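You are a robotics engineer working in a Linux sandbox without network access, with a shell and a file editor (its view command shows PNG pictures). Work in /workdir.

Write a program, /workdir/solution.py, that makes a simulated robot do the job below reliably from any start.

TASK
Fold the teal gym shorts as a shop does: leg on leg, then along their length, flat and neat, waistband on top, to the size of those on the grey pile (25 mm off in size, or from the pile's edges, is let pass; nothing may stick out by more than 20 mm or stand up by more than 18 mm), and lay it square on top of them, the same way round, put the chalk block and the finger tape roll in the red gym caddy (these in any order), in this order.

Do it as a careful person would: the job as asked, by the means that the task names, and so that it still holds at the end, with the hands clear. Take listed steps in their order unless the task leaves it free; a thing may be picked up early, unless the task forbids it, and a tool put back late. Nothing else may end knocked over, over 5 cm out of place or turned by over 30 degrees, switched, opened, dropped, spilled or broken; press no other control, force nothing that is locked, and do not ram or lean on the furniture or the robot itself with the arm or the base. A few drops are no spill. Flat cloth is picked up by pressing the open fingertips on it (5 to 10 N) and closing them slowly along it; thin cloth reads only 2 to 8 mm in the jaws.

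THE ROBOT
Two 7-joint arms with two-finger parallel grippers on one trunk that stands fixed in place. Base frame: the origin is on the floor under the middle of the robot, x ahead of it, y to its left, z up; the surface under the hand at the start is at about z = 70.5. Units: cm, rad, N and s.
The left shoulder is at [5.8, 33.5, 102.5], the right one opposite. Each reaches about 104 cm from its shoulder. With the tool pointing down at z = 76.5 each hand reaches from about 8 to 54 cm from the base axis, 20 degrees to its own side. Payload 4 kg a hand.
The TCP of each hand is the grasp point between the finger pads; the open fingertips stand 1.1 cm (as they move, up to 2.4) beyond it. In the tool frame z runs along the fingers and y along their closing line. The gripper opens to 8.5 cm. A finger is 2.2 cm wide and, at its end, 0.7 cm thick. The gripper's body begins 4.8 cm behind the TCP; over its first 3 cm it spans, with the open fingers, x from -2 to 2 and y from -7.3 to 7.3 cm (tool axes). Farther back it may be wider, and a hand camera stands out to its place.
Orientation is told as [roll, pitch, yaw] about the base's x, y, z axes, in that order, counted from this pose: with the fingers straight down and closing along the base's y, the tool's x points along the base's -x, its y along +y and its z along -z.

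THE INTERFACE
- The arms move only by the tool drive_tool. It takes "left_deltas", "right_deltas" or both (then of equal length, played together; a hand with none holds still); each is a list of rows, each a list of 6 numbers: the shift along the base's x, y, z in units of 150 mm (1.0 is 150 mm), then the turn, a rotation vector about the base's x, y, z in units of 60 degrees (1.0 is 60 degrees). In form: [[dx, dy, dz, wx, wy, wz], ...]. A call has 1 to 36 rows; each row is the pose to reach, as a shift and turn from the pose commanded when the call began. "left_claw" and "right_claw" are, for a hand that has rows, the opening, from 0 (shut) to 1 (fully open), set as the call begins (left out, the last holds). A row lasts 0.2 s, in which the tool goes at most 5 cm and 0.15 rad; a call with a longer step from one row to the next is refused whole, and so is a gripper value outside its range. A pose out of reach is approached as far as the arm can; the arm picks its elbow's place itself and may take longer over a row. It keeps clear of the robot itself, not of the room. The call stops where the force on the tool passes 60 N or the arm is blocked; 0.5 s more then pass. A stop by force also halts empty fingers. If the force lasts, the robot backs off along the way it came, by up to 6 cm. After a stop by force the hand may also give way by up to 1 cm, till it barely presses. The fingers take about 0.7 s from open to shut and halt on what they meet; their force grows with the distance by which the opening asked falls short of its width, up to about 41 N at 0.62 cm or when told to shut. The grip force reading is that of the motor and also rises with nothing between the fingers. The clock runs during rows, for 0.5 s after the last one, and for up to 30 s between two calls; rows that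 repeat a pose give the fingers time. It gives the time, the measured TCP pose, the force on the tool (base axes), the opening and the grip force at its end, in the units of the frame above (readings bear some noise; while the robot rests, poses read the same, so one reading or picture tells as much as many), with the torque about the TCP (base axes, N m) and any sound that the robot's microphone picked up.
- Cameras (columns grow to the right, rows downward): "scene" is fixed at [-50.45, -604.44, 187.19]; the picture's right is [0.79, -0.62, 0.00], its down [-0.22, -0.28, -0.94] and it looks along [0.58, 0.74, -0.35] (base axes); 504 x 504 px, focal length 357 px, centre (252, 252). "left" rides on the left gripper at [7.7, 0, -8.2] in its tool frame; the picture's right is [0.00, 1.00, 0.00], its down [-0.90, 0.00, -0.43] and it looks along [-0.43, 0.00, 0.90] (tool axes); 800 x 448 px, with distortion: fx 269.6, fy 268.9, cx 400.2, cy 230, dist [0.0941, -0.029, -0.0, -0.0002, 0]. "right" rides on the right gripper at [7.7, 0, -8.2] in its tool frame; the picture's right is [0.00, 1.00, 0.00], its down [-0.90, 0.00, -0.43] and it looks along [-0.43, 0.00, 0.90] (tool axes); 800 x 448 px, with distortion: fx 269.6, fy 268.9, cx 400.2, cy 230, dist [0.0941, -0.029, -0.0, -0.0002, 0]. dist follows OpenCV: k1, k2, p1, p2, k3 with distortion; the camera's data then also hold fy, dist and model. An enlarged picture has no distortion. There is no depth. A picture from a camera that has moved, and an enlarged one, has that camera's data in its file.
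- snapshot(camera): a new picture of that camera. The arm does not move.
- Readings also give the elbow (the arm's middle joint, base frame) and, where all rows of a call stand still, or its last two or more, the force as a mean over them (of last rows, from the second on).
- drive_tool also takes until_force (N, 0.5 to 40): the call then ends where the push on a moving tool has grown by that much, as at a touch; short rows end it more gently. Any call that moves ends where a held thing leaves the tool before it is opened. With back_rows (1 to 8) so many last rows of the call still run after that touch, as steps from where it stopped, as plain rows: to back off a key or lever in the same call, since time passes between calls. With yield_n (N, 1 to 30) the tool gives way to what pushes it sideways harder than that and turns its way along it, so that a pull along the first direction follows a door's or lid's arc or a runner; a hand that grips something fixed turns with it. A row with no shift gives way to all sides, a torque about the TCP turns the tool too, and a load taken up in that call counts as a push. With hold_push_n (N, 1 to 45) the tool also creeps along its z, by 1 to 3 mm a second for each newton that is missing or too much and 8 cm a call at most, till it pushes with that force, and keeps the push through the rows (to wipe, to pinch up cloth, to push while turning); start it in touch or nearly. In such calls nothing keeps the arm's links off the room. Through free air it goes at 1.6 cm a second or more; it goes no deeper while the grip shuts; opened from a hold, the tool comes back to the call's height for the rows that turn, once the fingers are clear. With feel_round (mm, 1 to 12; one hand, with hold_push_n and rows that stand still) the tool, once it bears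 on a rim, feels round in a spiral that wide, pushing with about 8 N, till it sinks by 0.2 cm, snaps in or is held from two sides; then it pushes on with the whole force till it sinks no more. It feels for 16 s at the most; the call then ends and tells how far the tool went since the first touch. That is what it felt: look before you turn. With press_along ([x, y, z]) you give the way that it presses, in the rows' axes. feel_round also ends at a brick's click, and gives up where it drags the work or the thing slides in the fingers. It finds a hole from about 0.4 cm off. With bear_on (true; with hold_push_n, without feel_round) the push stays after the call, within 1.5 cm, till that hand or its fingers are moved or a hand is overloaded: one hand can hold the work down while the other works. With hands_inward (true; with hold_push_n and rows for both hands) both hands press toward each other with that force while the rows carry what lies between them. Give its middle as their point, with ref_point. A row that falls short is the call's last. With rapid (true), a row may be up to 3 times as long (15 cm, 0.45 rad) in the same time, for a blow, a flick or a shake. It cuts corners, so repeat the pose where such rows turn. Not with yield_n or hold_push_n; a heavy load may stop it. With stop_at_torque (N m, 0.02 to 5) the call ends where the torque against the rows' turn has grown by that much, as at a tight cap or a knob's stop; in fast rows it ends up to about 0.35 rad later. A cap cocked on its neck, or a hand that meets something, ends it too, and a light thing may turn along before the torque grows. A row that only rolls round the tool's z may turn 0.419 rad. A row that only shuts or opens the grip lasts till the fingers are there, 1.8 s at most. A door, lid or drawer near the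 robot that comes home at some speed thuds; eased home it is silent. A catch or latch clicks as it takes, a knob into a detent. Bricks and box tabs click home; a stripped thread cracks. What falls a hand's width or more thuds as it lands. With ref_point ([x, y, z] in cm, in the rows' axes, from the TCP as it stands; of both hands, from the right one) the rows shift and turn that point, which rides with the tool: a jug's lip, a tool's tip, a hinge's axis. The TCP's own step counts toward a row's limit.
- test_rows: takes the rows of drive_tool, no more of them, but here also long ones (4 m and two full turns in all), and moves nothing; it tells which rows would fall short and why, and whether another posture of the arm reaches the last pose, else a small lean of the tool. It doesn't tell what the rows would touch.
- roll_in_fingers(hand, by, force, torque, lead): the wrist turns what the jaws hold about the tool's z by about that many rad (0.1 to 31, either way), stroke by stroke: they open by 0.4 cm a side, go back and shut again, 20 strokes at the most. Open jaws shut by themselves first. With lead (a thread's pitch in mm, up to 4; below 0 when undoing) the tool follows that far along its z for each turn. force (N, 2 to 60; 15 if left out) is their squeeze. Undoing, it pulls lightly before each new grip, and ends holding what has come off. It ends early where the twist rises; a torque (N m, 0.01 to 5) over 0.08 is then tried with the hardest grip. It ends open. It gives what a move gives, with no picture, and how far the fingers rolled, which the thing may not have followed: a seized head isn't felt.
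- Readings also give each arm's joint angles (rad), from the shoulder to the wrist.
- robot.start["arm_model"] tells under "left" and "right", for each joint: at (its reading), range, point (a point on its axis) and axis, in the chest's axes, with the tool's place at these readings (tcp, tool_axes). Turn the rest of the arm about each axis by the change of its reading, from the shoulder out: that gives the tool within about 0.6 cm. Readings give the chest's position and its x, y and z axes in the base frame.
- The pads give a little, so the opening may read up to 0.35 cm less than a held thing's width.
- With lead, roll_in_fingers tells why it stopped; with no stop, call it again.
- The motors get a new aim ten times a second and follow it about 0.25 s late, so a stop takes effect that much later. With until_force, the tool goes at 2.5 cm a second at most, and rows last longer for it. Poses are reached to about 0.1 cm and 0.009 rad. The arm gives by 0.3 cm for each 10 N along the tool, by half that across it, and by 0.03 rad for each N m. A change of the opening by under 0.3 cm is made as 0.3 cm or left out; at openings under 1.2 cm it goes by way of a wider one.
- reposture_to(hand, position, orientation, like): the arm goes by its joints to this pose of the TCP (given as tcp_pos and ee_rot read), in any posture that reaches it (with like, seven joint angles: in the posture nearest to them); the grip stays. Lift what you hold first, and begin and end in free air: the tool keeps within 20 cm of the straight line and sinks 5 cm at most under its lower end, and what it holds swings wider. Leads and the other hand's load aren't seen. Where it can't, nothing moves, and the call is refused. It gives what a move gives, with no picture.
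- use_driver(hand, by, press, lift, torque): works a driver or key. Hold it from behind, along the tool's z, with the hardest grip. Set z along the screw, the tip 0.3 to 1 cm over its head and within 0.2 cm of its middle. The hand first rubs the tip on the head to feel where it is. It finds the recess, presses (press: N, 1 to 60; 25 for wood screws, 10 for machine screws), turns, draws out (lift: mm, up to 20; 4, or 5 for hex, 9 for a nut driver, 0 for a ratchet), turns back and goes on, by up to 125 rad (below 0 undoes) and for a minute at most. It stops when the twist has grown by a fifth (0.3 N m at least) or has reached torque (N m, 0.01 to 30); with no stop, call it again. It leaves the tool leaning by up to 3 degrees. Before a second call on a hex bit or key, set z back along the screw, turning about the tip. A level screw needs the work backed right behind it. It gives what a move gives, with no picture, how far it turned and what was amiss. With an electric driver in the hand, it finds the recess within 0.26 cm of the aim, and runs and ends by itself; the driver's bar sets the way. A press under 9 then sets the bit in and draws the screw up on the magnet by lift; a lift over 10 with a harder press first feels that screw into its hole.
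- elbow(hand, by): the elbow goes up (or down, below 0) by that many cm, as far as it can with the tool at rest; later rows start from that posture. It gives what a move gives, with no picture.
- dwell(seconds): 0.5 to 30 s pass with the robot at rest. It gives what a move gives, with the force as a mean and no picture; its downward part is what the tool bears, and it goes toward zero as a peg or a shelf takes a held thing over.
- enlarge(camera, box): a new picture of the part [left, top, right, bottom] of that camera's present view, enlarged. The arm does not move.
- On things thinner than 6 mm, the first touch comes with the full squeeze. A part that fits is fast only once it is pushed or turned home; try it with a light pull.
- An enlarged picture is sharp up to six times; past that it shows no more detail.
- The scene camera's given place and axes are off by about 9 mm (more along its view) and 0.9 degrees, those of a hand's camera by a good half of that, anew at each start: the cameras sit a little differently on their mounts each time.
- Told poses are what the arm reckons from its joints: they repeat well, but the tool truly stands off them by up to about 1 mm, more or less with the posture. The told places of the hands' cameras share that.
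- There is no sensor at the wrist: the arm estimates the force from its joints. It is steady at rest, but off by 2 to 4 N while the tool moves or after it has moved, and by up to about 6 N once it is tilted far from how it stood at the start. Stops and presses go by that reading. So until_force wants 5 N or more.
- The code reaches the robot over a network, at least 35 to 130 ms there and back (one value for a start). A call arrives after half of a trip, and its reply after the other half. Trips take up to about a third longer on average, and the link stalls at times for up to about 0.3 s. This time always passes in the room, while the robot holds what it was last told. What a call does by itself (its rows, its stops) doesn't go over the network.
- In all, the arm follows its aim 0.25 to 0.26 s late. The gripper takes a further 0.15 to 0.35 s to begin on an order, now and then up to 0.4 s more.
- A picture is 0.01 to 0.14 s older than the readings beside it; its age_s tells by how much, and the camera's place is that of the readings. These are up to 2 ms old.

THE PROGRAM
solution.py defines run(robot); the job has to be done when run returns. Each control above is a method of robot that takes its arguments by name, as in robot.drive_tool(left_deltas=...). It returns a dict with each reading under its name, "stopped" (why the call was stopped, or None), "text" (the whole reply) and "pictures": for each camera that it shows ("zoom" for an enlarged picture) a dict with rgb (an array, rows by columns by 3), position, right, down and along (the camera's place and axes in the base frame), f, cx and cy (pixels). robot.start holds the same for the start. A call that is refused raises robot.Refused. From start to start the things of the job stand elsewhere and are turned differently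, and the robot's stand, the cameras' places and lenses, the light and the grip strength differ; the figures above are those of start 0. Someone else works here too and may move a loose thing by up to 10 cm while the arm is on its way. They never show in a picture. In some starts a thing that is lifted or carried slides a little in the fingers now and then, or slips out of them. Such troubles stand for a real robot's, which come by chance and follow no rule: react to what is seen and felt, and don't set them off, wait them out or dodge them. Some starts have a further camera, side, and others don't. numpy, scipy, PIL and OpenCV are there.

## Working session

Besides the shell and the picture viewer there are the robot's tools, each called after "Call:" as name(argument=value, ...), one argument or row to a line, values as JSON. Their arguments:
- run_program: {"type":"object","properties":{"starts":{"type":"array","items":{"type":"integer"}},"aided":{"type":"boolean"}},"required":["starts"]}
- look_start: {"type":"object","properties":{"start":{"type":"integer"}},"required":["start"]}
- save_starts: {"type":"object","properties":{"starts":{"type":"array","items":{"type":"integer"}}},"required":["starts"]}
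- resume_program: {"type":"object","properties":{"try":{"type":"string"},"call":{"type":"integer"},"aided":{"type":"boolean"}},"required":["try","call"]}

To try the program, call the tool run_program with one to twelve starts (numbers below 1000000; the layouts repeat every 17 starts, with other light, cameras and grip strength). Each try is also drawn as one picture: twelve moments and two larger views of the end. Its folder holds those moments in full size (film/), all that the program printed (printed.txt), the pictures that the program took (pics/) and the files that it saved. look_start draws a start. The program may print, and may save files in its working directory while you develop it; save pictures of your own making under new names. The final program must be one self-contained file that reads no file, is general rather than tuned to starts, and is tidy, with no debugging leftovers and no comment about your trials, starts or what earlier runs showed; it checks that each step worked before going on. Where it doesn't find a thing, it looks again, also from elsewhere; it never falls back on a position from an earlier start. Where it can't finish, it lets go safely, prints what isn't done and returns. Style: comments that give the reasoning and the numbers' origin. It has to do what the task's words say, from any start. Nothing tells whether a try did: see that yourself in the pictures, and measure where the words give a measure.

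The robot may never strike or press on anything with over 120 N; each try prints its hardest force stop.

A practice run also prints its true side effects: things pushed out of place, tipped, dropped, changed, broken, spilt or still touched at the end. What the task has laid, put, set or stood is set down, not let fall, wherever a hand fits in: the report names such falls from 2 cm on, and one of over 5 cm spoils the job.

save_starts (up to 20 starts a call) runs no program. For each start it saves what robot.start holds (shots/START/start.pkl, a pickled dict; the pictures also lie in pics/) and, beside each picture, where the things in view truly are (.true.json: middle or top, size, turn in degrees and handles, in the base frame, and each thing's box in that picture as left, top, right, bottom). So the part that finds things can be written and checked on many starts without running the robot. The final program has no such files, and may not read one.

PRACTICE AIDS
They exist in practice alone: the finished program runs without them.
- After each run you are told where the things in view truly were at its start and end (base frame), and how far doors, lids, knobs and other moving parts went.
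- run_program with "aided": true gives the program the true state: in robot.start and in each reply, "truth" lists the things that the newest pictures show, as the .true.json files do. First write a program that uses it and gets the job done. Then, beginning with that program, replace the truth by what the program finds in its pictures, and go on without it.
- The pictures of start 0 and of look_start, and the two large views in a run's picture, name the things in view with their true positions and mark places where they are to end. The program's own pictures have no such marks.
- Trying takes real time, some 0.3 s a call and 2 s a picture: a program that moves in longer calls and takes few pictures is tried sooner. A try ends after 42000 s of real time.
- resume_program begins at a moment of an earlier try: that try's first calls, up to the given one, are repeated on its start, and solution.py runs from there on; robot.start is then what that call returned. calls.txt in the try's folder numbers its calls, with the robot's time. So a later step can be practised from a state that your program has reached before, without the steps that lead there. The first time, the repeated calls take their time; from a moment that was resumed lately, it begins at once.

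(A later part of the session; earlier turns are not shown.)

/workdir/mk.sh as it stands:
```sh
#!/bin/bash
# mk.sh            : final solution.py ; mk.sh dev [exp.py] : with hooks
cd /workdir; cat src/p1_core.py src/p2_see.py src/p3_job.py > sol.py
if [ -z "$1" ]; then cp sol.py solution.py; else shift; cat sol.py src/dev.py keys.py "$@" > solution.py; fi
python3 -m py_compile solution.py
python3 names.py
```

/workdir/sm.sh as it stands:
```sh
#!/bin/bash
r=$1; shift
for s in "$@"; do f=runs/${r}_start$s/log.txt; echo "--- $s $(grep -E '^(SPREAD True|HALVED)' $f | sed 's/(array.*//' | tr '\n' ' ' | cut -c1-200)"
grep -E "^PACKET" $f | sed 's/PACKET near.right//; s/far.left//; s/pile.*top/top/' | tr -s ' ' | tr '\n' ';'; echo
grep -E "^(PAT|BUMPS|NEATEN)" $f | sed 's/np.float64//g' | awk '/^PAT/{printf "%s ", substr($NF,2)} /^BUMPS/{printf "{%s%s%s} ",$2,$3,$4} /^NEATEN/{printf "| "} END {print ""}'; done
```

```bash
cd /workdir && cat src/dev.py keys.py x8.py x10.py; cat t27.py dv.py ed.py
```

```text
# ================================================================= development hooks
import time, sys, traceback
np.set_printoptions(suppress=True, precision=2, linewidth=200)
_log = open('log.txt', 'w')
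def log(*a): print(*a, file=_log, flush=True)
_known = {}
_calls = [0]
class Spy:
    def __init__(s, robot): s._r = robot; s.start = robot.start; s.Refused = robot.Refused; s.take(robot.start)
    def take(s, rep):
        t = rep.get('truth') or []
        for x in (t['things'] if isinstance(t, dict) else t):
            if x['name'] == 'folded gym shorts' and x['centre'][2] < 72.5: continue
            _known[x['name']] = x
    def __getattr__(s, name):
        def call(**k):
            rep = getattr(s._r, name)(**k); s.take(rep); _calls[0] += 1
            f = sys._getframe(1); who = []
            while f:
                if isinstance(f.f_locals.get('self'), Job) or f.f_code.co_name.startswith('dev_'): who.append('%s:%d' % (f.f_code.co_name, f.f_lineno))
                f = f.f_back
            txt = '%3d %s %s' % (_calls[0], name[:5] + ('-' + k['camera'][0] if 'camera' in k else ''), '<'.join(who[:2]))
            if name in ('drive_tool', 'reposture_to', 'dwell'):
                txt += ' t=%.0f' % rep['clock']
                for h in HANDS:
                    if h + '_deltas' in k or k.get('hand') == h:
                        txt += ' %s%s w%.2f g%.0f F%s q%s' % (h[0].upper(), np.round(rep[h + '_tcp_pos'], 1), rep[h + '_grip_width'], rep[h + '_finger_force'], np.round(rep[h + '_contact_force']).astype(int), np.round(rep[h + '_joint angles'], 1))
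                if rep['stopped']: txt += ' STOP ' + rep['stopped'][:70]
                for line in rep['text'].split('\n'):
                    if 'short' in line and 'shorts' not in line or 'sound' in line or 'heard' in line: txt += ' !! ' + line[:150]
            log(' '.join(txt.split()))
            return rep
        return call
def teal_truth():
    t = _known.get('teal gym shorts')
    return t and ' '.join(str(t[k]).replace(' ', '') for k in ('own_corners', 'neck', 'lies_open', 'top_z', 'corners'))
def show(x):
    if isinstance(x, Box): return 'Box(%s %s %.1f)' % (x.centre, x.size, np.degrees(x.turn))
    if isinstance(x, Cloth): return 'Cloth(%s area %.0f cut %s)' % (x.centre, x.area, x.cut_off)
    return str(x)
def traced(owner, name):
    inner = owner[name] if isinstance(owner, dict) else getattr(owner, name)
    def outer(*a, **k):
        r = inner(*a, **k); log('  >>', name, show(r)); return r
    if isinstance(owner, dict): owner[name] = outer
    else: setattr(owner, name, outer)
for _n in ('find_pile', 'find_caddy', 'find_chalk', 'find_tape', 'hanging_corner'): traced(globals(), _n)
CHALK = CHALK._replace(find=find_chalk); TAPE = TAPE._replace(find=find_tape)
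for _n in ('draw_taut', 'view_lane', 'set_down', 'find_corner', 'closing_line'): traced(Job, _n)
_isopen = Spread.is_open
def _io(s):
    r = _isopen(s); log('SPREAD %s w %.1f l %.1f a %.0f turn %.2f' % (r, s.width, s.length, s.cloth.area, s.turn), s.inseams() if r else ''); return r
Spread.is_open = _io
_ishalved = Halved.is_halved
def _ih(h):
    r = _ishalved(h); log('HALVED', r, h.box.size, '%.0f turn %.2f' % (h.cloth.area, h.turn)); return r
Halved.is_halved = _ih
_vp = Job.view_pile
def _vp2(job):
    o = _vp(job); log('PACKET near/right', o.min(0), 'far/left', o.max(0), 'size', np.ptp(o, axis=0), 'pile', job.pile.size, 'top', _known.get('teal gym shorts', {}).get('top_z')); return o
Job.view_pile = _vp2
def staged(name):
    inner = getattr(Job, name)
    def outer(*a, **k):
        try: return inner(*a, **k)
        finally: log('==', name, teal_truth())
    setattr(Job, name, outer)
for _n in ('lift_by_corner', 'take_second_corner', 'lay_open', 'leg_on_leg', 'fold_onto_pile', 'view_lane', 'view_pile'): staged(_n)
_mount = camera_mount
def camera_mount(views):
    m = _mount(views); log('  >> mount', ' '.join('%.4f' % v for v in m)); return m
_run = run
def run(robot):
    t0 = time.time()
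    try: (dev_main if 'dev_main' in globals() else _run)(Spy(robot))
    except Exception: log(traceback.format_exc()); print(traceback.format_exc()[-90:])
    log('real %.0f' % (time.time() - t0))

def dev_own(k): return np.array(_known['teal gym shorts']['own_corners'][k])
def dev_top(): return _known['teal gym shorts']['top_z']
_await = Job.await_corner
def _await2(job):
    c = _await(job)
    if not _known: return c
    pass; t = job.arms.tips('right'); B = dev_own(2)
    log('AWAIT az %.0f r %.1f (true %.0f %.1f) face %.0f err' % (np.degrees(bearing(c - t)), length((c - t)[:2]), np.degrees(bearing(B - t)), length((B - t)[:2]), np.degrees(job.arms.pose['right'][3] + PI)), np.round(c - B, 1), 'abs', B.tolist(), t.tolist()); return c
Job.await_corner = _await2
def dev_stereo(job,hand,area,z,moves):
    arms=job.arms; p0=arms.pose[hand]
    for d in moves:
        if any(d): arms.go({hand:shifted(p0,*d)},rest=1)
        v=arms.look(hand); arms.look_closer(hand,v,area,z)
KEYS={0: [43.75, 61.52, 98.1], 1: [51.12, 18.41, 102.51], 2: [44.18, 12.63, 104.86], 3: [50.91, 36.63, 98.37], 4: [36.96, 68.81, 101.22], 5: [53.71, 32.33, 97.79], 6: [49.42, 22.6, 102.69], 7: [36.27, 69.12, 104.61], 8: [41.38, 19.99, 107.77], 9: [47.58, 26.27, 100.3], 10: [43.92, 13.55, 106.87], 11: [41.45, 64.3, 97.77], 12: [51.57, 35.49, 102.72], 13: [52.22, 15.05, 98.64], 14: [41.98, 63.75, 103.4], 15: [49.71, 21.85, 101.47], 16: [39.18, 66.56, 99.69]}
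def which(robot): return min(KEYS,key=lambda i:np.linalg.norm(np.array(KEYS[i])-robot.start['left_tcp_pos']))
KEYS.update({100: [51.72, 16.72, 101.99], 101: [50.14, 20.9, 98.58], 102: [33.81, 54.08, 106.84], 103: [50.41, 20.32, 105.73], 104: [52.49, 25.66, 101.96], 105: [50.35, 32.09, 100.52], 106: [36.75, 68.75, 100.58], 107: [53.88, 32.1, 99.41], 108: [52.0, 28.54, 102.45], 109: [49.56, 22.35, 98.83], 110: [49.89, 21.58, 97.66], 111: [48.05, 25.44, 106.21], 112: [32.56, 55.55, 105.91], 113: [50.73, 19.49, 98.91], 114: [45.42, 29.82, 107.86], 115: [53.99, 23.5, 99.38], 116: [51.19, 18.28, 99.04], 117: [42.62, 17.27, 106.8], 118: [50.67, 19.63, 100.15], 119: [52.4, 14.48, 103.34], 120: [44.33, 12.11, 107.56], 121: [49.85, 21.61, 106.31], 122: [51.92, 35.16, 105.63], 123: [28.5, 59.33, 107.78], 124: [50.93, 31.45, 98.45], 125: [49.37, 29.9, 102.71], 126: [49.29, 22.84, 104.13], 127: [53.02, 33.49, 98.79], 128: [47.01, 27.34, 106.74], 129: [52.29, 14.76, 102.24], 130: [31.79, 56.09, 107.28], 131: [53.8, 32.23, 99.77], 132: [50.69, 19.4, 97.93], 133: [32.45, 55.67, 106.51], 134: [49.35, 22.75, 102.64], 135: [54.56, 30.83, 99.59], 136: [43.74, 61.51, 98.44], 137: [43.52, 14.95, 104.95], 138: [44.07, 13.12, 106.17], 139: [47.95, 40.39, 103.16], 140: [49.97, 21.57, 103.3], 141: [51.96, 34.76, 97.49], 142: [49.41, 22.6, 101.22], 143: [49.5, 22.45, 103.07], 144: [49.05, 23.41, 101.06], 145: [50.68, 19.59, 98.68], 146: [44.28, 12.42, 104.85], 147: [51.28, 18.04, 103.76], 148: [46.05, 28.92, 103.14], 149: [50.56, 19.84, 104.6], 150: [43.77, 14.36, 106.43], 151: [50.07, 21.07, 98.96], 152: [47.35, 26.7, 102.62], 153: [44.62, 10.96, 105.5], 154: [43.57, 14.69, 105.35], 155: [43.81, 13.85, 104.47], 156: [43.59, 38.6, 107.25], 157: [50.06, 21.2, 100.53], 158: [55.45, 26.16, 97.53], 159: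 [48.89, 23.73, 103.85], 160: [50.96, 32.93, 100.25], 161: [49.96, 21.35, 106.02], 162: [47.21, 26.87, 101.23], 163: [43.66, 14.46, 105.33], 164: [51.5, 17.45, 101.49], 165: [47.75, 25.97, 102.15], 166: [50.63, 19.69, 99.52], 167: [52.44, 14.3, 100.9], 168: [51.47, 17.43, 103.56], 169: [54.41, 31.25, 97.12], 170: [33.81, 54.09, 106.44], 171: [43.17, 15.78, 105.19], 172: [48.89, 23.73, 102.41], 173: [53.3, 33.02, 99.44], 174: [48.09, 25.33, 107.27], 175: [51.36, 35.94, 102.18], 176: [41.68, 19.41, 107.35], 177: [54.22, 31.5, 100.13], 178: [50.25, 20.71, 104.77], 179: [50.42, 20.28, 98.85]})

FAULT={1:'a',4:'a',2:'b',7:'b',3:'c',11:'c',5:'d',6:'e',8:'f',10:'g'}
def once(owner,name,alt):
    inner=getattr(owner,name); st=[0]
    def outer(*a,**k):
        if not st[0]:
            st[0]=1; return alt(inner,st,*a,**k)
        return inner(*a,**k)
    setattr(owner,name,outer)
_pat=Job.pat
def _pat2(job,xy,turn):
    _pat(job,xy,turn)
    if _known: job.arms.look('left'); log('PAT',np.round(job.pile.offset(xy),1),dev_top())
Job.pat=_pat2
_vb=Job.view_bumps
def _vb2(job):
    b=_vb(job); log('BUMPS',[(round(h,1),np.round(job.pile.offset(xy)).tolist()) for h,xy in b],'top',_known and dev_top()); return b
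Job.view_bumps=_vb2
def dev_main(robot):
    I=which(robot); F=FAULT.get(I) if np.linalg.norm(np.array(KEYS[I])-robot.start['left_tcp_pos'])<0.05 else None
    log('VAR',I,F)
    def fail(*a,**k): raise Failed('injected')
    if F=='a': once(Job,'take_second_corner',fail)
    if F=='b': once(Halved,'is_neat',lambda inner,st,h:False)
    if F=='c': once(Spread,'is_open',lambda inner,st,h:False)
    if F=='e': once(Job,'draw_out',fail)
    if F=='d':
        def drop(inner,st,job,slot):
            job.arms.go({'left':shifted(job.arms.pose['left'],dy=-2)}); job.arms.set_jaws({'left':5.6}); job.arms.set_jaws({'left':0}); return inner(job,slot)
        once(Job,'put',drop)
    if F in ('f','g'):
        def lose(inner,st,job,hands):
            who=sys._getframe(2).f_code.co_name; up=sys._getframe(3).f_code.co_name
            if (F=='f' and who=='fold_onto_pile') or (F=='g' and who=='draw_taut' and sys._getframe(4).f_code.co_name=='leg_on_leg'):
                job.arms.set_jaws({'left':3}); job.arms.set_jaws({'left':0}); log('LOST')
            else: st[0]=0
            return inner(job,hands)
        once(Job,'check_hold',lose)
    _run(robot)

FAULT={142:'b',172:'b',146:'b'}
def once(owner,name,alt):
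    inner=getattr(owner,name); st=[0]
    def outer(*a,**k):
        if not st[0]:
            st[0]=1; return alt(inner,st,*a,**k)
        return inner(*a,**k)
    setattr(owner,name,outer)
_pat=Job.pat
def _pat2(job,xy,turn):
    _pat(job,xy,turn)
    if _known: job.arms.look('left'); log('PAT',np.round(job.pile.offset(xy),1),dev_top())
Job.pat=_pat2
_vb=Job.view_bumps
def _vb2(job):
    b=_vb(job); log('BUMPS',[(round(h,1),np.round(job.pile.offset(xy)).tolist()) for h,xy in b],'top',_known and dev_top()); return b
Job.view_bumps=_vb2
_neaten=Job.neaten
def _neaten2(job):
    r=_neaten(job); log('NEATEN',r)
    o=job.view_pile(); near,(far,left)=o[:,0].min(),o.max(0)
    for a,i,t in ((far-3,15.7,PI),(far-7.5,17,PI),(far-3,13,PI),(far-3,20,PI),(near+12,22,PI+.3),(near+6,26,PI+.3),(near+12,27.5,PI),(near+2.7,17,PI/2),(near+2.7,7,PI/2),(near+12,2.8,PI),(far-9,2.8,PI)):
        job.pat(job.pile.at(a,left-i),t)
    job.view_bumps(); job.view_pile()
    return r
Job.neaten=_neaten2
def dev_main(robot):
    I=which(robot); F=FAULT.get(I) if np.linalg.norm(np.array(KEYS[I])-robot.start['left_tcp_pos'])<0.05 else None
    log('VAR',I,F)
    def fail(*a,**k): raise Failed('injected')
    if F=='a': once(Job,'take_second_corner',fail)
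    if F=='b': once(Halved,'is_neat',lambda inner,st,h:False)
    if F=='c': once(Spread,'is_open',lambda inner,st,h:False)
    if F=='e': once(Job,'draw_out',fail)
    if F=='d':
        def drop(inner,st,job,slot):
            job.arms.go({'left':shifted(job.arms.pose['left'],dy=-2)}); job.arms.set_jaws({'left':5.6}); job.arms.set_jaws({'left':0}); return inner(job,slot)
        once(Job,'put',drop)
    if F in ('f','g'):
        def lose(inner,st,job,hands):
            who=sys._getframe(2).f_code.co_name; up=sys._getframe(3).f_code.co_name
            if (F=='f' and who=='fold_onto_pile') or (F=='g' and who=='draw_taut' and sys._getframe(4).f_code.co_name=='leg_on_leg'):
                job.arms.set_jaws({'left':3}); job.arms.set_jaws({'left':0}); log('LOST')
            else: st[0]=0
            return inner(job,hands)
        once(Job,'check_hold',lose)
    _run(robot)
from dv import *
import sys
run=sys.argv[1]; ims=[]
for s in sys.argv[2:]:
    T=truth(int(s)); t=T['folded gym shorts']; p=np.array(t['centre'][:2])
    V=views(run,s,'snaps view_pile')
    b=Box([p+[1,1],p-[1,1]],0.); b.turn=np.radians(t['turn']+90) if 'turn' in t else np.radians(t['yaw']+90); b.ahead,b.left=unit(b.turn),unit(b.turn+PI/2); b.centre=p
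    n=len(V)
    for k in ([0,1,2,n-1] if n>4 else [0,1,n-2,n-1]):
        P=Plan(V[k],75.1,around(p,19),9); im=P.rgb.copy(); rect(im,P,b,size=(27.8,31.7)); label(im,'%s %d'%(s,k)); ims.append(im)
sheet(ims,4)
"""offline helpers"""
import json,glob,subprocess,re,pickle
from sol import *
np.set_printoptions(suppress=True,precision=2,linewidth=200)
def load(f):
    f=f.replace('.png','')
    p=json.load(open(f+'.json')); p={k:(np.array(v) if isinstance(v,list) else v) for k,v in p.items()}
    p['rgb']=cv2.imread(f+'.png')[...,::-1].copy(); return p
def pk(run,s,idx): return subprocess.check_output(['./pk',run,str(s),idx]).decode().split()
def truth(i):
    T={}
    for f in glob.glob(f'shots/{i%17}/pics/*.true.json'):
        for t in json.load(open(f))['things']:
            if t['name']=='folded gym shorts' and t['centre'][2]<72.5: continue
            T[t['name']]=t
    return T
def px(plan,xy): return np.round((plan.corner-np.asarray(xy)[...,:2])*plan.scale).astype(np.int32)[...,::-1]
def dot(im,plan,xy,c=(255,255,0),r=3): cv2.circle(im,tuple(map(int,px(plan,xy))),r,c,-1)
def rect(im,plan,b,c=(255,255,0),size=None):
    a,l=(b.size if size is None else np.array(size))/2
    cv2.polylines(im,[np.ascontiguousarray(px(plan,np.array([b.at(a,l),b.at(a,-l),b.at(-a,-l),b.at(-a,l)])))],True,c,1)
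def label(im,t,y=14): cv2.putText(im,str(t),(4,y),0,0.5,(0,0,0),3); cv2.putText(im,str(t),(4,y),0,0.5,(255,255,255),1)
def sheet(ims,cols,out='tmp/a.png'):
    H=max(i.shape[0] for i in ims); W=max(i.shape[1] for i in ims)
    ims=[np.pad(i,((0,H-i.shape[0]),(0,W-i.shape[1]),(0,0))) for i in ims]
    while len(ims)%cols: ims.append(ims[0]*0)
    cv2.imwrite(out,np.vstack([np.hstack(ims[a:a+cols]) for a in range(0,len(ims),cols)])[...,::-1])
def pics(run,s,kind=''):
    return sorted(f for f in glob.glob(f'runs/{run}_start{s}/pics/*{kind}.png') if '/000_' not in f)
def mounts(run,s):
    M=[np.array(l.split()[2:],float) for l in open(f'runs/{run}_start{s}/log.txt') if '>> mount' in l]
    return dict(zip(HANDS,M))
def shots(run,s):
    """[(who, hand, View)] in order"""
    L=[l.split() for l in open(f'runs/{run}_start{s}/log.txt') if re.match(r'\d+ (snaps|enlar)-',l)]
    M=mounts(run,s); F=pics(run,s); assert len(L)==len(F),(len(L),len(F))
    return [(l[1][:5]+' '+l[2],{'l':'left','r':'right'}[l[1][-1]],f) for l,f in zip(L,F)],M
def views(run,s,pat):
    S,M=shots(run,s); return [View(load(f),M[h]) for w,h,f in S if re.search(pat,w)]
def heights(V,area,zs,scale=12,win=11):
    def hp(p):
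        g=np.log(p.rgb.astype(np.float32).sum(-1)+30); return cv2.GaussianBlur(g,(0,0),1.0)-cv2.GaussianBlur(g,(0,0),4)
    B=lambda a:cv2.GaussianBlur(a,(0,0),win/2)
    C=[]
    for z in zs:
        G=[hp(Plan(v,z,area,scale)) for v in V]; G=[g/np.sqrt(cv2.GaussianBlur(g*g,(0,0),3)+1e-6) for g in G]
        C.append(sum(B(a*b) for a,b in itertools.combinations(G,2))/max(1,len(V)*(len(V)-1)/2))
    C=np.array(C); return zs[C.argmax(0)],C.max(0)
def hmap(V,area,lo,hi,scale=12,conf=0.25):
    zs=np.arange(lo,hi,0.1); Z,C=heights(V,area,zs,scale); P=Plan(V[0],(lo+hi)/2,area,scale); m=is_teal(P.rgb)
    Z=ndimage.median_filter(Z,9); im=cv2.applyColorMap(np.clip((Z-lo)/(hi-lo)*255,0,255).astype(np.uint8),cv2.COLORMAP_TURBO)[...,::-1].copy()
    ok=m&(C>conf); im[~ok]=P.rgb[~ok]//3
    bar=cv2.applyColorMap(np.linspace(0,255,im.shape[1]).astype(np.uint8)[None].repeat(14,0),cv2.COLORMAP_TURBO)[...,::-1].copy()
    for z in range(int(np.ceil(lo)),int(hi)+1): cv2.putText(bar,'|%d'%z,(int((z-lo)/(hi-lo)*im.shape[1])-2,11),0,0.4,(0,0,0),1)
    return np.vstack([im,bar]),Z,ndimage.binary_erosion(ok,iterations=2)
def sub(f,a,b,n=1):
    s=open(f).read(); assert s.count(a)>=1,(f,a); open(f,'w').write(s.replace(a,b) if n==0 else s.replace(a,b,n))
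c,s,j='src/p1_core.py','src/p2_see.py','src/p3_job.py'
```

```bash
cd /workdir && ./mk.sh dev x8.py && df -h . | tail -1
```

```text
/dev/vda        252G  3.0G   79G   4% /
```

Call:
run_program(
  starts=[106,109,174,111,102,113,116,103,105,108],
  aided=true,
)

```text
start 106: the program ran to its end; ended at 339 s after 227 calls; force stops 0; side effects: none; picture: runs/026_start106/film.png
truly, at the start (base frame, cm): teal gym shorts middle [55.5, -2.3, 74.0], its own corners (two of the hem, then the upper outer ends) [[60.4, -3.4, 70.6], [59.9, 8.4, 70.6], [48.8, 9.6, 71.0], [46.5, -5.2, 70.7]], the middle of its top edge [53.4, 5.4, 70.6], 18% lying open; chalk block middle [70.7, 43.8, 72.0], turned -81.0 degrees; red gym caddy top [72.3, 28.6, 70.9], turned -93.0 degrees; finger tape roll middle [72.4, 53.3, 71.7], turned -79.0 degrees; folded gym shorts middle [47.8, 43.5, 73.3], turned -89.0 degrees; coffee mill middle [64.0, -47.0, 78.8], turned -90.0 degrees; coffee mill crank middle [64.0, -53.7, 90.3], turned to 0.0 degrees (shut 0.0, open 360.0); coffee mill drawer middle [61.8, -47.0, 73.7], slid to 0.0 (shut 0.0, open 7.5); folded gym shorts middle [47.0, 43.2, 71.7], turned -91.0 degrees; linen tray middle [48.2, 44.0, 71.1], turned -90.0 degrees; coffee dripper middle [85.7, -42.8, 86.4], turned 170.0 degrees
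truly, at the end (base frame, cm): teal gym shorts middle [46.9, 44.4, 75.1], its own corners (two of the hem, then the upper outer ends) [[52.0, 33.8, 74.3], [56.4, 30.7, 73.9], [62.2, 40.5, 74.5], [59.9, 42.3, 76.1]], the middle of its top edge [60.7, 58.9, 74.9], 31% lying open; chalk block middle [71.8, 24.2, 72.4], turned -90.0 degrees; red gym caddy top [72.3, 28.6, 70.9], turned -93.0 degrees; finger tape roll middle [72.2, 31.7, 72.1], turned -79.0 degrees; gym caddy middle [72.3, 28.6, 72.7], turned -93.0 degrees; folded gym shorts middle [47.9, 43.5, 73.3], turned -89.0 degrees; folded gym shorts middle [47.1, 43.3, 71.7], turned -91.0 degrees; linen tray middle [48.3, 44.0, 71.1], turned -90.0 degrees
truly, parts that move: coffee mill crank turns from 0 (shut) to 360 (open) degrees: 0 at the start, 0 to 0 on the way, 0 at the end; coffee mill drawer slides from 0 (shut) to 75 (open) mm: 0 at the start, 0 to 0 on the way, 0 at the end
The job is done.

start 109: the program ran to its end; ended at 306 s after 203 calls; force stops 0; side effects: none; picture: runs/026_start109/film.png
truly, at the start (base frame, cm): teal gym shorts middle [55.2, 4.5, 74.0], its own corners (two of the hem, then the upper outer ends) [[60.0, 3.5, 70.6], [59.3, 15.2, 70.6], [48.2, 16.2, 71.0], [46.2, 1.4, 70.7]], the middle of its top edge [52.9, 12.1, 70.6], 18% lying open; chalk block middle [71.1, 45.6, 72.0], turned -78.0 degrees; red gym caddy top [72.8, 31.7, 70.9], turned -92.0 degrees; finger tape roll middle [72.6, 53.3, 71.7], turned -94.0 degrees; folded gym shorts middle [48.9, 46.7, 73.3], turned -88.0 degrees; gym caddy middle [72.8, 31.7, 72.7], turned -92.0 degrees; linen tray middle [49.2, 47.2, 71.1], turned -89.0 degrees; folded gym shorts middle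 [48.1, 46.5, 71.7], turned -91.0 degrees; coffee mill crank middle [64.0, -53.7, 90.3], turned to 0.0 degrees (shut 0.0, open 360.0); coffee mill middle [64.0, -47.0, 78.8], turned -90.0 degrees; coffee pad middle [75.0, -37.5, 72.3], turned 0.0 degrees; coffee mill drawer middle [61.8, -47.0, 73.7], slid to 0.0 (shut 0.0, open 7.5)
truly, at the end (base frame, cm): teal gym shorts middle [47.0, 48.1, 75.0], its own corners (two of the hem, then the upper outer ends) [[54.5, 33.3, 74.3], [57.9, 36.7, 75.3], [61.4, 43.3, 74.5], [60.0, 44.9, 75.8]], the middle of its top edge [60.1, 62.5, 75.1], 31% lying open; chalk block middle [72.7, 27.3, 72.4], turned -90.0 degrees; red gym caddy top [72.8, 31.7, 70.9], turned -92.0 degrees; finger tape roll middle [72.7, 34.8, 72.1], turned -94.0 degrees; gym caddy middle [72.8, 31.7, 72.7], turned -92.0 degrees; folded gym shorts middle [48.9, 46.7, 73.3], turned -88.0 degrees; folded gym shorts middle [48.1, 46.5, 71.7], turned -91.0 degrees; linen tray middle [49.3, 47.2, 71.1], turned -89.0 degrees
truly, parts that move: coffee mill crank turns from 0 (shut) to 360 (open) degrees: 0 at the start, 0 to 0 on the way, 0 at the end; coffee mill drawer slides from 0 (shut) to 75 (open) mm: 0 at the start, 0 to 0 on the way, 0 at the end
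Trying again: the chalk block has moved
The job is done.

start 174: the program ran to its end; ended at 259 s after 166 calls; force stops 0; side effects: none; picture: runs/026_start174/film.png
truly, at the start (base frame, cm): teal gym shorts middle [55.5, -2.3, 74.0], its own corners (two of the hem, then the upper outer ends) [[60.4, -3.4, 70.6], [59.9, 8.4, 70.6], [48.8, 9.6, 71.0], [46.5, -5.2, 70.7]], the middle of its top edge [53.4, 5.4, 70.6], 18% lying open; chalk block middle [70.7, 43.8, 72.0], turned -81.0 degrees; red gym caddy top [72.3, 28.6, 70.9], turned -93.0 degrees; finger tape roll middle [72.4, 53.3, 71.7], turned -79.0 degrees; folded gym shorts middle [47.8, 43.5, 73.3], turned -89.0 degrees; folded gym shorts middle [47.0, 43.2, 71.7], turned -91.0 degrees; linen tray middle [48.2, 44.0, 71.1], turned -90.0 degrees; coffee pad middle [75.0, -37.5, 72.3], turned 0.0 degrees; coffee mill middle [64.0, -47.0, 78.8], turned -90.0 degrees; coffee mill drawer middle [61.8, -47.0, 73.7], slid to 0.0 (shut 0.0, open 7.5); coffee mill crank middle [64.0, -53.7, 90.3], turned to 0.0 degrees (shut 0.0, open 360.0); coffee pad middle [75.0, -37.5, 71.1], turned 0.0 degrees; gym caddy middle [72.3, 28.6, 72.7], turned -93.0 degrees
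truly, at the end (base frame, cm): teal gym shorts middle [46.5, 45.5, 75.1], its own corners (two of the hem, then the upper outer ends) [[53.9, 31.3, 74.3], [56.2, 31.9, 75.3], [61.7, 40.7, 74.4], [59.3, 42.5, 76.1]], the middle of its top edge [60.4, 58.9, 74.6], 31% lying open; chalk block middle [71.8, 24.7, 72.4], turned -90.0 degrees; red gym caddy top [72.3, 28.6, 70.9], turned -93.0 degrees; finger tape roll middle [72.4, 32.3, 72.1], turned -80.0 degrees; gym caddy middle [72.3, 28.6, 72.7], turned -93.0 degrees; folded gym shorts middle [47.8, 43.5, 73.3], turned -89.0 degrees; folded gym shorts middle [47.0, 43.2, 71.7], turned -91.0 degrees; linen tray middle [48.2, 44.0, 71.1], turned -90.0 degrees
truly, parts that move: coffee mill drawer slides from 0 (shut) to 75 (open) mm: 0 at the start, 0 to 0 on the way, 0 at the end; coffee mill crank turns from 0 (shut) to 360 (open) degrees: 0 at the start, 0 to 0 on the way, 0 at the end
The job is done.

start 111: the program ran to its end; ended at 287 s after 182 calls; force stops 0; side effects: none; picture: runs/026_start111/film.png
truly, at the start (base frame, cm): teal gym shorts middle [50.5, -7.3, 74.0], its own corners (two of the hem, then the upper outer ends) [[55.4, -8.4, 70.6], [54.9, 3.4, 70.6], [43.8, 4.6, 71.0], [41.5, -10.2, 70.7]], the middle of its top edge [48.4, 0.4, 70.6], 18% lying open; chalk block middle [69.2, 42.3, 72.0], turned -85.0 degrees; red gym caddy top [68.2, 26.5, 70.9], turned -90.0 degrees; finger tape roll middle [66.4, 51.6, 71.7], turned -90.0 degrees; folded gym shorts middle [42.7, 33.2, 73.3], turned -96.0 degrees; folded gym shorts middle [42.0, 33.9, 71.7], turned -98.0 degrees; linen tray middle [43.1, 33.7, 71.1], turned -97.0 degrees; gym caddy middle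 [68.2, 26.5, 72.7], turned -90.0 degrees
truly, at the end (base frame, cm): teal gym shorts middle [42.3, 34.9, 75.0], its own corners (two of the hem, then the upper outer ends) [[47.3, 19.4, 74.3], [51.0, 20.7, 74.5], [55.3, 27.8, 74.8], [54.8, 30.2, 75.6]], the middle of its top edge [57.4, 46.4, 74.6], 30% lying open; chalk block middle [67.9, 22.3, 72.4], turned -90.0 degrees; red gym caddy top [68.2, 26.5, 70.9], turned -90.0 degrees; finger tape roll middle [67.8, 29.7, 72.1], turned -90.0 degrees; gym caddy middle [68.2, 26.5, 72.7], turned -90.0 degrees; folded gym shorts middle [42.7, 33.2, 73.3], turned -96.0 degrees; folded gym shorts middle [42.0, 33.8, 71.7], turned -98.0 degrees; linen tray middle [43.1, 33.7, 71.1], turned -97.0 degrees
truly, parts that move: coffee mill crank turns from 0 (shut) to 360 (open) degrees: 0 at the start, 0 to 0 on the way, 0 at the end; coffee mill drawer slides from 0 (shut) to 75 (open) mm: 0 at the start, 0 to 0 on the way, 0 at the end
The job is done.

start 102: the program ran to its end; ended at 312 s after 194 calls; force stops 0; side effects: none; picture: runs/026_start102/film.png
truly, at the start (base frame, cm): teal gym shorts middle [55.5, -17.3, 74.0], its own corners (two of the hem, then the upper outer ends) [[60.4, -18.4, 70.6], [59.9, -6.6, 70.6], [48.8, -5.4, 71.0], [46.5, -20.2, 70.7]], the middle of its top edge [53.4, -9.6, 70.6], 18% lying open; chalk block middle [73.6, 32.1, 72.0], turned -81.0 degrees; red gym caddy top [73.2, 16.5, 70.9], turned -90.0 degrees; finger tape roll middle [73.0, 43.3, 71.7], turned -83.0 degrees; folded gym shorts middle [49.6, 31.5, 73.3], turned -88.0 degrees; folded gym shorts middle [48.8, 31.3, 71.7], turned -91.0 degrees
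truly, at the end (base frame, cm): teal gym shorts middle [49.0, 32.8, 75.1], its own corners (two of the hem, then the upper outer ends) [[53.9, 21.2, 74.3], [58.8, 17.7, 72.5], [63.8, 28.4, 74.5], [61.6, 29.6, 75.7]], the middle of its top edge [62.5, 46.8, 74.9], 31% lying open; chalk block middle [72.9, 12.7, 72.4], turned -90.0 degrees; red gym caddy top [73.2, 16.5, 70.9], turned -90.0 degrees; finger tape roll middle [72.8, 20.2, 72.1], turned -83.0 degrees; gym caddy middle [73.2, 16.5, 72.7], turned -90.0 degrees; folded gym shorts middle [49.7, 31.6, 73.3], turned -89.0 degrees; folded gym shorts middle [48.8, 31.3, 71.7], turned -91.0 degrees; linen tray middle [50.0, 32.1, 71.1], turned -90.0 degrees
truly, parts that move: coffee mill drawer slides from 0 (shut) to 75 (open) mm: 0 at the start, 0 to 0 on the way, 0 at the end; coffee mill crank turns from 0 (shut) to 360 (open) degrees: 0 at the start, 0 to 0 on the way, 0 at the end
The job is done.

start 113: the program ran to its end; ended at 314 s after 193 calls; force stops 0; side effects: none; picture: runs/026_start113/film.png
truly, at the start (base frame, cm): teal gym shorts middle [55.5, -12.3, 74.0], its own corners (two of the hem, then the upper outer ends) [[60.4, -13.4, 70.6], [59.9, -1.6, 70.6], [48.8, -0.4, 71.0], [46.5, -15.2, 70.7]], the middle of its top edge [53.4, -4.6, 70.6], 18% lying open; chalk block middle [71.3, 37.5, 72.0], turned -87.0 degrees; red gym caddy top [72.7, 23.0, 70.9], turned -87.0 degrees; finger tape roll middle [71.8, 45.0, 71.7], turned -99.0 degrees; folded gym shorts middle [47.8, 30.1, 73.3], turned -85.0 degrees; folded gym shorts middle [47.0, 30.2, 71.7], turned -88.0 degrees; linen tray middle [48.1, 30.7, 71.1], turned -87.0 degrees; gym caddy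 middle [72.7, 23.0, 72.7], turned -87.0 degrees
truly, at the end (base frame, cm): teal gym shorts middle [46.8, 31.6, 75.0], its own corners (two of the hem, then the upper outer ends) [[55.2, 17.6, 74.4], [56.9, 18.0, 75.1], [62.3, 28.5, 74.5], [60.2, 29.3, 76.0]], the middle of its top edge [59.7, 47.0, 75.3], 31% lying open; chalk block middle [72.9, 19.3, 72.4], turned -87.0 degrees; red gym caddy top [72.7, 23.0, 70.9], turned -87.0 degrees; finger tape roll middle [72.4, 26.8, 72.1], turned -99.0 degrees; gym caddy middle [72.7, 23.0, 72.7], turned -87.0 degrees; folded gym shorts middle [47.9, 30.1, 73.3], turned -85.0 degrees; folded gym shorts middle [47.1, 30.2, 71.7], turned -88.0 degrees; linen tray middle [48.2, 30.7, 71.1], turned -87.0 degrees
truly, parts that move: coffee mill drawer slides from 0 (shut) to 75 (open) mm: 0 at the start, 0 to 0 on the way, 0 at the end; coffee mill crank turns from 0 (shut) to 360 (open) degrees: 0 at the start, 0 to 0 on the way, 0 at the end
The job is done.

start 116: the program ran to its end; ended at 283 s after 179 calls; force stops 0; side effects: none; picture: runs/026_start116/film.png
truly, at the start (base frame, cm): teal gym shorts middle [55.5, -12.3, 74.0], its own corners (two of the hem, then the upper outer ends) [[60.4, -13.4, 70.6], [59.9, -1.6, 70.6], [48.8, -0.4, 71.0], [46.5, -15.2, 70.7]], the middle of its top edge [53.4, -4.6, 70.6], 18% lying open; chalk block middle [70.8, 35.3, 72.0], turned -88.0 degrees; red gym caddy top [73.2, 21.5, 70.9], turned -90.0 degrees; finger tape roll middle [74.2, 43.3, 71.7], turned -110.0 degrees; folded gym shorts middle [47.5, 36.2, 73.3], turned -96.0 degrees; folded gym shorts middle [46.8, 36.9, 71.7], turned -98.0 degrees; linen tray middle [48.0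, 36.7, 71.1], turned -97.0 degrees; gym caddy middle [73.2, 21.5, 72.7], turned -90.0 degrees
truly, at the end (base frame, cm): teal gym shorts middle [47.0, 37.9, 75.0], its own corners (two of the hem, then the upper outer ends) [[52.9, 23.0, 74.3], [56.5, 25.4, 74.7], [61.0, 31.6, 74.4], [59.4, 32.9, 75.7]], the middle of its top edge [62.0, 49.8, 75.6], 30% lying open; chalk block middle [73.0, 17.7, 72.4], turned -90.0 degrees; red gym caddy top [73.2, 21.5, 70.9], turned -90.0 degrees; finger tape roll middle [72.9, 25.0, 72.1], turned -110.0 degrees; gym caddy middle [73.2, 21.5, 72.7], turned -90.0 degrees; folded gym shorts middle [47.6, 36.2, 73.3], turned -96.0 degrees; folded gym shorts middle [46.9, 36.9, 71.7], turned -98.0 degrees; linen tray middle [48.0, 36.7, 71.1], turned -97.0 degrees
truly, parts that move: coffee mill drawer slides from 0 (shut) to 75 (open) mm: 0 at the start, 0 to 0 on the way, 0 at the end; coffee mill crank turns from 0 (shut) to 360 (open) degrees: 0 at the start, 0 to 0 on the way, 0 at the end
The job is done.

start 103: the program ran to its end; ended at 318 s after 189 calls; force stops 0; side effects: none; picture: runs/026_start103/film.png
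truly, at the start (base frame, cm): teal gym shorts middle [45.5, -12.3, 74.0], its own corners (two of the hem, then the upper outer ends) [[50.4, -13.4, 70.6], [49.9, -1.6, 70.6], [38.8, -0.4, 71.0], [36.5, -15.2, 70.7]], the middle of its top edge [43.4, -4.6, 70.6], 18% lying open; chalk block middle [61.1, 36.4, 72.0], turned -104.0 degrees; red gym caddy top [62.3, 21.2, 70.9], turned -92.0 degrees; finger tape roll middle [60.8, 46.0, 71.7], turned -97.0 degrees; gym caddy middle [62.3, 21.2, 72.7], turned -92.0 degrees; folded gym shorts middle [37.2, 34.0, 73.3], turned -89.0 degrees; folded gym shorts middle [36.4, 33.8, 71.7], turned -91.0 degrees; linen tray middle [37.6, 34.5, 71.1], turned -90.0 degrees; coffee pad middle [65.0, -47.5, 72.3], turned 0.0 degrees; coffee pad middle [65.0, -47.5, 71.1], turned 0.0 degrees; coffee mill crank middle [54.0, -63.7, 90.3], turned to 0.0 degrees (shut 0.0, open 360.0); coffee mill middle [54.0, -57.0, 78.8], turned -90.0 degrees; coffee dripper middle [75.7, -52.8, 86.4], turned 170.0 degrees; coffee mill drawer middle [51.8, -57.0, 73.7], slid to 0.0 (shut 0.0, open 7.5)
truly, at the end (base frame, cm): teal gym shorts middle [36.3, 35.6, 75.0], its own corners (two of the hem, then the upper outer ends) [[41.9, 21.0, 74.2], [45.7, 22.0, 74.2], [51.2, 31.3, 74.3], [49.2, 32.3, 76.1]], the middle of its top edge [50.1, 49.6, 75.1], 31% lying open; chalk block middle [61.8, 17.1, 72.4], turned -90.0 degrees; red gym caddy top [62.3, 21.2, 70.9], turned -92.0 degrees; finger tape roll middle [62.1, 24.7, 72.1], turned -99.0 degrees; gym caddy middle [62.3, 21.2, 72.7], turned -92.0 degrees; folded gym shorts middle [37.2, 34.0, 73.3], turned -89.0 degrees; folded gym shorts middle [36.4, 33.8, 71.7], turned -91.0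 degrees; linen tray middle [37.6, 34.6, 71.1], turned -90.0 degrees
truly, parts that move: coffee mill crank turns from 0 (shut) to 360 (open) degrees: 0 at the start, 0 to 0 on the way, 0 at the end; coffee mill drawer slides from 0 (shut) to 75 (open) mm: 0 at the start, 0 to 0 on the way, 0 at the end
Trying again: an arm was stopped on its way (stopped in row 14 (left hand): the force on the tool changed by as much as was asked; the commanded pose now lies on the row's line, as far along as the tool got)
The job is done.

start 105: the program ran to its end; ended at 304 s after 182 calls; force stops 0; side effects: none; picture: runs/026_start105/film.png
truly, at the start (base frame, cm): teal gym shorts middle [45.5, 2.7, 74.0], its own corners (two of the hem, then the upper outer ends) [[50.4, 1.6, 70.6], [49.9, 13.4, 70.6], [38.8, 14.6, 71.0], [36.5, -0.2, 70.7]], the middle of its top edge [43.4, 10.4, 70.6], 18% lying open; chalk block middle [64.7, 52.0, 72.0], turned -122.0 degrees; red gym caddy top [63.2, 36.5, 70.9], turned -90.0 degrees; finger tape roll middle [61.6, 62.8, 71.7], turned -107.0 degrees; gym caddy middle [63.2, 36.5, 72.7], turned -90.0 degrees; folded gym shorts middle [37.8, 47.5, 73.3], turned -90.0 degrees; folded gym shorts middle [37.0, 47.4, 71.7], turned -93.0 degrees; linen tray middle [38.2, 48.0, 71.1], turned -92.0 degrees
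truly, at the end (base frame, cm): teal gym shorts middle [36.9, 48.2, 75.1], its own corners (two of the hem, then the upper outer ends) [[43.7, 34.0, 74.3], [45.6, 35.7, 75.1], [50.8, 43.5, 74.2], [50.3, 44.0, 75.5]], the middle of its top edge [51.1, 61.4, 75.4], 29% lying open; chalk block middle [63.0, 32.4, 72.4], turned -90.0 degrees; red gym caddy top [63.2, 36.5, 70.9], turned -90.0 degrees; finger tape roll middle [62.9, 40.1, 72.1], turned -106.0 degrees; gym caddy middle [63.2, 36.5, 72.7], turned -90.0 degrees; folded gym shorts middle [37.8, 47.5, 73.3], turned -90.0 degrees; folded gym shorts middle [37.0, 47.4, 71.7], turned -93.0 degrees; linen tray middle [38.2, 48.0, 71.1], turned -92.0 degrees
truly, parts that move: coffee mill crank turns from 0 (shut) to 360 (open) degrees: 0 at the start, 0 to 0 on the way, 0 at the end; coffee mill drawer slides from 0 (shut) to 75 (open) mm: 0 at the start, 0 to 0 on the way, 0 at the end
The job is done.

start 108: the program ran to its end; ended at 303 s after 181 calls; force stops 0; side effects: none; picture: runs/026_start108/film.png
truly, at the start (base frame, cm): teal gym shorts middle [45.5, -7.3, 74.0], its own corners (two of the hem, then the upper outer ends) [[50.4, -8.4, 70.6], [49.9, 3.4, 70.6], [38.8, 4.6, 71.0], [36.5, -10.2, 70.7]], the middle of its top edge [43.4, 0.4, 70.6], 18% lying open; chalk block middle [60.4, 41.7, 72.0], turned -59.0 degrees; red gym caddy top [62.3, 26.5, 70.9], turned -90.0 degrees; finger tape roll middle [62.9, 51.8, 71.7], turned -82.0 degrees; gym caddy middle [62.3, 26.5, 72.7], turned -90.0 degrees; folded gym shorts middle [37.4, 38.7, 73.3], turned -88.0 degrees; folded gym shorts middle [36.6, 38.5, 71.7], turned -90.0 degrees; coffee pad middle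 [65.0, -42.5, 72.3], turned 0.0 degrees; linen tray middle [37.8, 39.2, 71.1], turned -89.0 degrees; coffee pad middle [65.0, -42.5, 71.1], turned 0.0 degrees; coffee mill middle [54.0, -52.0, 78.8], turned -90.0 degrees; coffee mill crank middle [54.0, -58.7, 90.3], turned to 0.0 degrees (shut 0.0, open 360.0); coffee mill drawer middle [51.8, -52.0, 73.7], slid to 0.0 (shut 0.0, open 7.5); coffee dripper middle [75.7, -47.8, 86.4], turned 170.0 degrees; coffee carafe middle [75.4, -47.7, 76.3], turned 170.0 degrees
truly, at the end (base frame, cm): teal gym shorts middle [36.7, 40.1, 75.1], its own corners (two of the hem, then the upper outer ends) [[41.8, 28.1, 74.2], [46.7, 26.4, 73.0], [50.7, 34.2, 74.8], [49.3, 37.9, 76.3]], the middle of its top edge [50.3, 53.1, 74.5], 30% lying open; chalk block middle [62.2, 22.6, 72.4], turned -89.0 degrees; red gym caddy top [62.3, 26.5, 70.9], turned -90.0 degrees; finger tape roll middle [62.1, 30.1, 72.1], turned -82.0 degrees; gym caddy middle [62.3, 26.5, 72.7], turned -90.0 degrees; folded gym shorts middle [37.4, 38.7, 73.3], turned -88.0 degrees; folded gym shorts middle [36.7, 38.5, 71.7], turned -90.0 degrees; linen tray middle [37.8, 39.2, 71.1], turned -89.0 degrees
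truly, parts that move: coffee mill crank turns from 0 (shut) to 360 (open) degrees: 0 at the start, 0 to 0 on the way, 0 at the end; coffee mill drawer slides from 0 (shut) to 75 (open) mm: 0 at the start, 0 to 0 on the way, 0 at the end
The job is done.
```

```bash
cd /workdir && ./sm.sh 026 106 109 174 111 102 113 116 103 105 108; python3 t27.py 026 106 109 174 111 102 && cp tmp/a.png tmp/a1.png; python3 t27.py 026 113 116 103 105 108 && cp tmp/a.png tmp/a2.png
```

```text
--- 106 SPREAD True w 35.4 l 46.2 a 1957 turn 0.02  HALVED True [47.27 29.31] 1101 turn -0.04 
 [-14. -13.75] [13.25 14.62] size [27.25 28.38] top 78.7; [-13.62 -15.25] [14. 14.62] size [27.62 29.88] top 78.7; [-14. -15.25] [14. 14.62] size [28. 29.88] top 77.2;
8.7 8.7 8.5 8.2 8.2 8.2 8.2 7.6 7.6 7.6 7.6 7.6 {[((1.2),[-3.0,-10.0]),} 7.5 {[((1.4),[-4.0,-10.0]),} 7.3 7.3 {[((1.2),[-4.0,-9.0]),} 7.2 {[((0.8),[-11.0,-6.0]),} 
--- 109 SPREAD True w 36.4 l 45.7 a 1999 turn 0.03  HALVED True [47.24 29.36] 1135 turn -0.03 
 [-14.25 -14.62] [12.62 14.38] size [26.88 29. ] top 79.0; [-14. -15.62] [12.88 14.75] size [26.88 30.38] top 79.0; [-14.75 -15.62] [12.88 14.88] size [27.62 30.5 ] top 77.1;
8.0 7.9 7.9 7.9 7.9 7.9 7.9 7.9 7.9 7.8 7.3 7.0 {[((1.6),[-12.0,9.0]),} 7.1 {[((0.8),[4.0,-7.0]),} 
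--- 174 SPREAD True w 35.5 l 46.2 a 1804 turn 0.06  HALVED True [47.34 29.43] 1110 turn -0.03 
 [-14.12 -14.75] [13.62 15.12] size [27.75 29.88] top 78.6; [-14.5 -14.75] [13.5 15.25] size [28. 30.] top 77.3;
8.2 8.2 7.7 7.7 7.7 7.7 7.7 7.7 7.7 7.7 7.3 7.3 {[((0.8),[-6.0,12.0]),} 
--- 111 SPREAD True w 36.4 l 45.5 a 1958 turn 0.01  HALVED True [48.22 28.94] 1128 turn 0.00 
 [-13.59 -13.79] [13.87 14.95] size [27.46 28.74] top 78.2; [-13.27 -15.28] [14.52 14.7 ] size [27.78 29.99] top 78.2; [-13.61 -15.3 ] [14.11 14.78] size [27.72 30.08] top 76.9;
7.8 7.9 7.3 7.3 7.3 7.3 7.3 7.3 7.3 7.3 6.9 6.9 {[((0.8),[-12.0,9.0]),} 
--- 102 SPREAD True w 36.0 l 45.9 a 1829 turn 0.03  HALVED True [47.56 29.57] 1124 turn -0.03 
 [-13.81 -14.24] [13.66 14.79] size [27.48 29.03] top 78.5; [-13.33 -15.45] [14.29 14.62] size [27.62 30.06] top 78.7; [-13.94 -15.32] [14.15 14.62] size [28.09 29.94] top 77.0;
8.1 8.1 8.1 7.7 7.7 7.2 7.2 7.2 7.2 7.1 7.0 7.0 {[((1.2),[2.0,-8.0]),} 7.0 {[((1.0),[1.0,-6.0]),} 
--- 113 SPREAD True w 36.5 l 46.4 a 2016 turn 0.06  HALVED True [47.58 28.79] 1119 turn -0.02 
 [-14.14 -13.46] [13.92 15.21] size [28.07 28.68] top 78.8; [-13.64 -15.17] [14.42 15.35] size [28.06 30.52] top 78.6; [-13.93 -15.1 ] [14.4 15.6] size [28.34 30.7 ] top 77.2;
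7.7 7.6 7.6 7.6 7.6 7.6 7.6 7.6 7.6 7.6 7.2 7.2 {[((1.3),[4.0,13.0]),} 7.2 {[((0.8),[1.0,-6.0]),} 
--- 116 SPREAD True w 35.8 l 45.8 a 2021 turn 0.04  HALVED True [47.65 29.09] 1119 turn -0.05 
 [-13.78 -14.69] [13.54 14.78] size [27.32 29.47] top 78.8; [-13.39 -15.73] [14.03 14.78] size [27.42 30.51] top 78.6; [-14.09 -15.8 ] [13.77 14.78] size [27.86 30.58] top 77.1;
7.6 7.6 7.6 7.6 7.6 7.6 7.6 7.6 7.6 7.6 7.2 7.1 {[((0.8),[-3.0,-9.0]),} 
--- 103 SPREAD True w 35.2 l 45.5 a 1896 turn 0.03  HALVED True [46.93 29.92] 1111 turn -0.05 
 [-14.12 -14.75] [13.38 14.62] size [27.5 29.38] top 78.1; [-13.88 -15.38] [13.5 14.75] size [27.38 30.12] top 78.1; [-14. -15.38] [13.5 14.88] size [27.5 30.25] top 77.5;
7.9 7.9 7.6 7.6 7.6 7.5 7.5 7.5 7.5 7.5 7.5 7.5 {[((0.8),[-3.0,-9.0]),} 
--- 105 SPREAD True w 36.2 l 45.6 a 2031 turn 0.01  HALVED True [47.24 28.79] 1122 turn -0.01 
 [-14.37 -13.72] [13.26 14.68] size [27.62 28.4 ] top 79.0; [-13.92 -16.02] [14.08 14.07] size [28. 30.09] top 78.6; [-13.95 -16.01] [13.95 14.09] size [27.9 30.1] top 77.6;
7.8 7.8 7.7 7.7 7.7 7.7 7.7 7.6 7.7 7.7 7.8 7.6 {[((1.0),[-11.0,7.0]),} 
--- 108 SPREAD True w 35.6 l 45.5 a 1911 turn 0.02  HALVED True [48.29 29.2 ] 1121 turn -0.01 
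 [-13.84 -13.88] [13.35 15.1 ] size [27.19 28.97] top 78.6; [-13.47 -15.28] [14.1 14.78] size [27.58 30.06] top 78.8; [-13.83 -15.18] [13.98 14.8 ] size [27.81 29.98] top 77.4;
7.9 7.9 7.9 7.9 7.9 7.4 7.4 7.4 7.4 7.4 7.1 7.4 {[((0.8),[-2.0,-8.0]),} 
```

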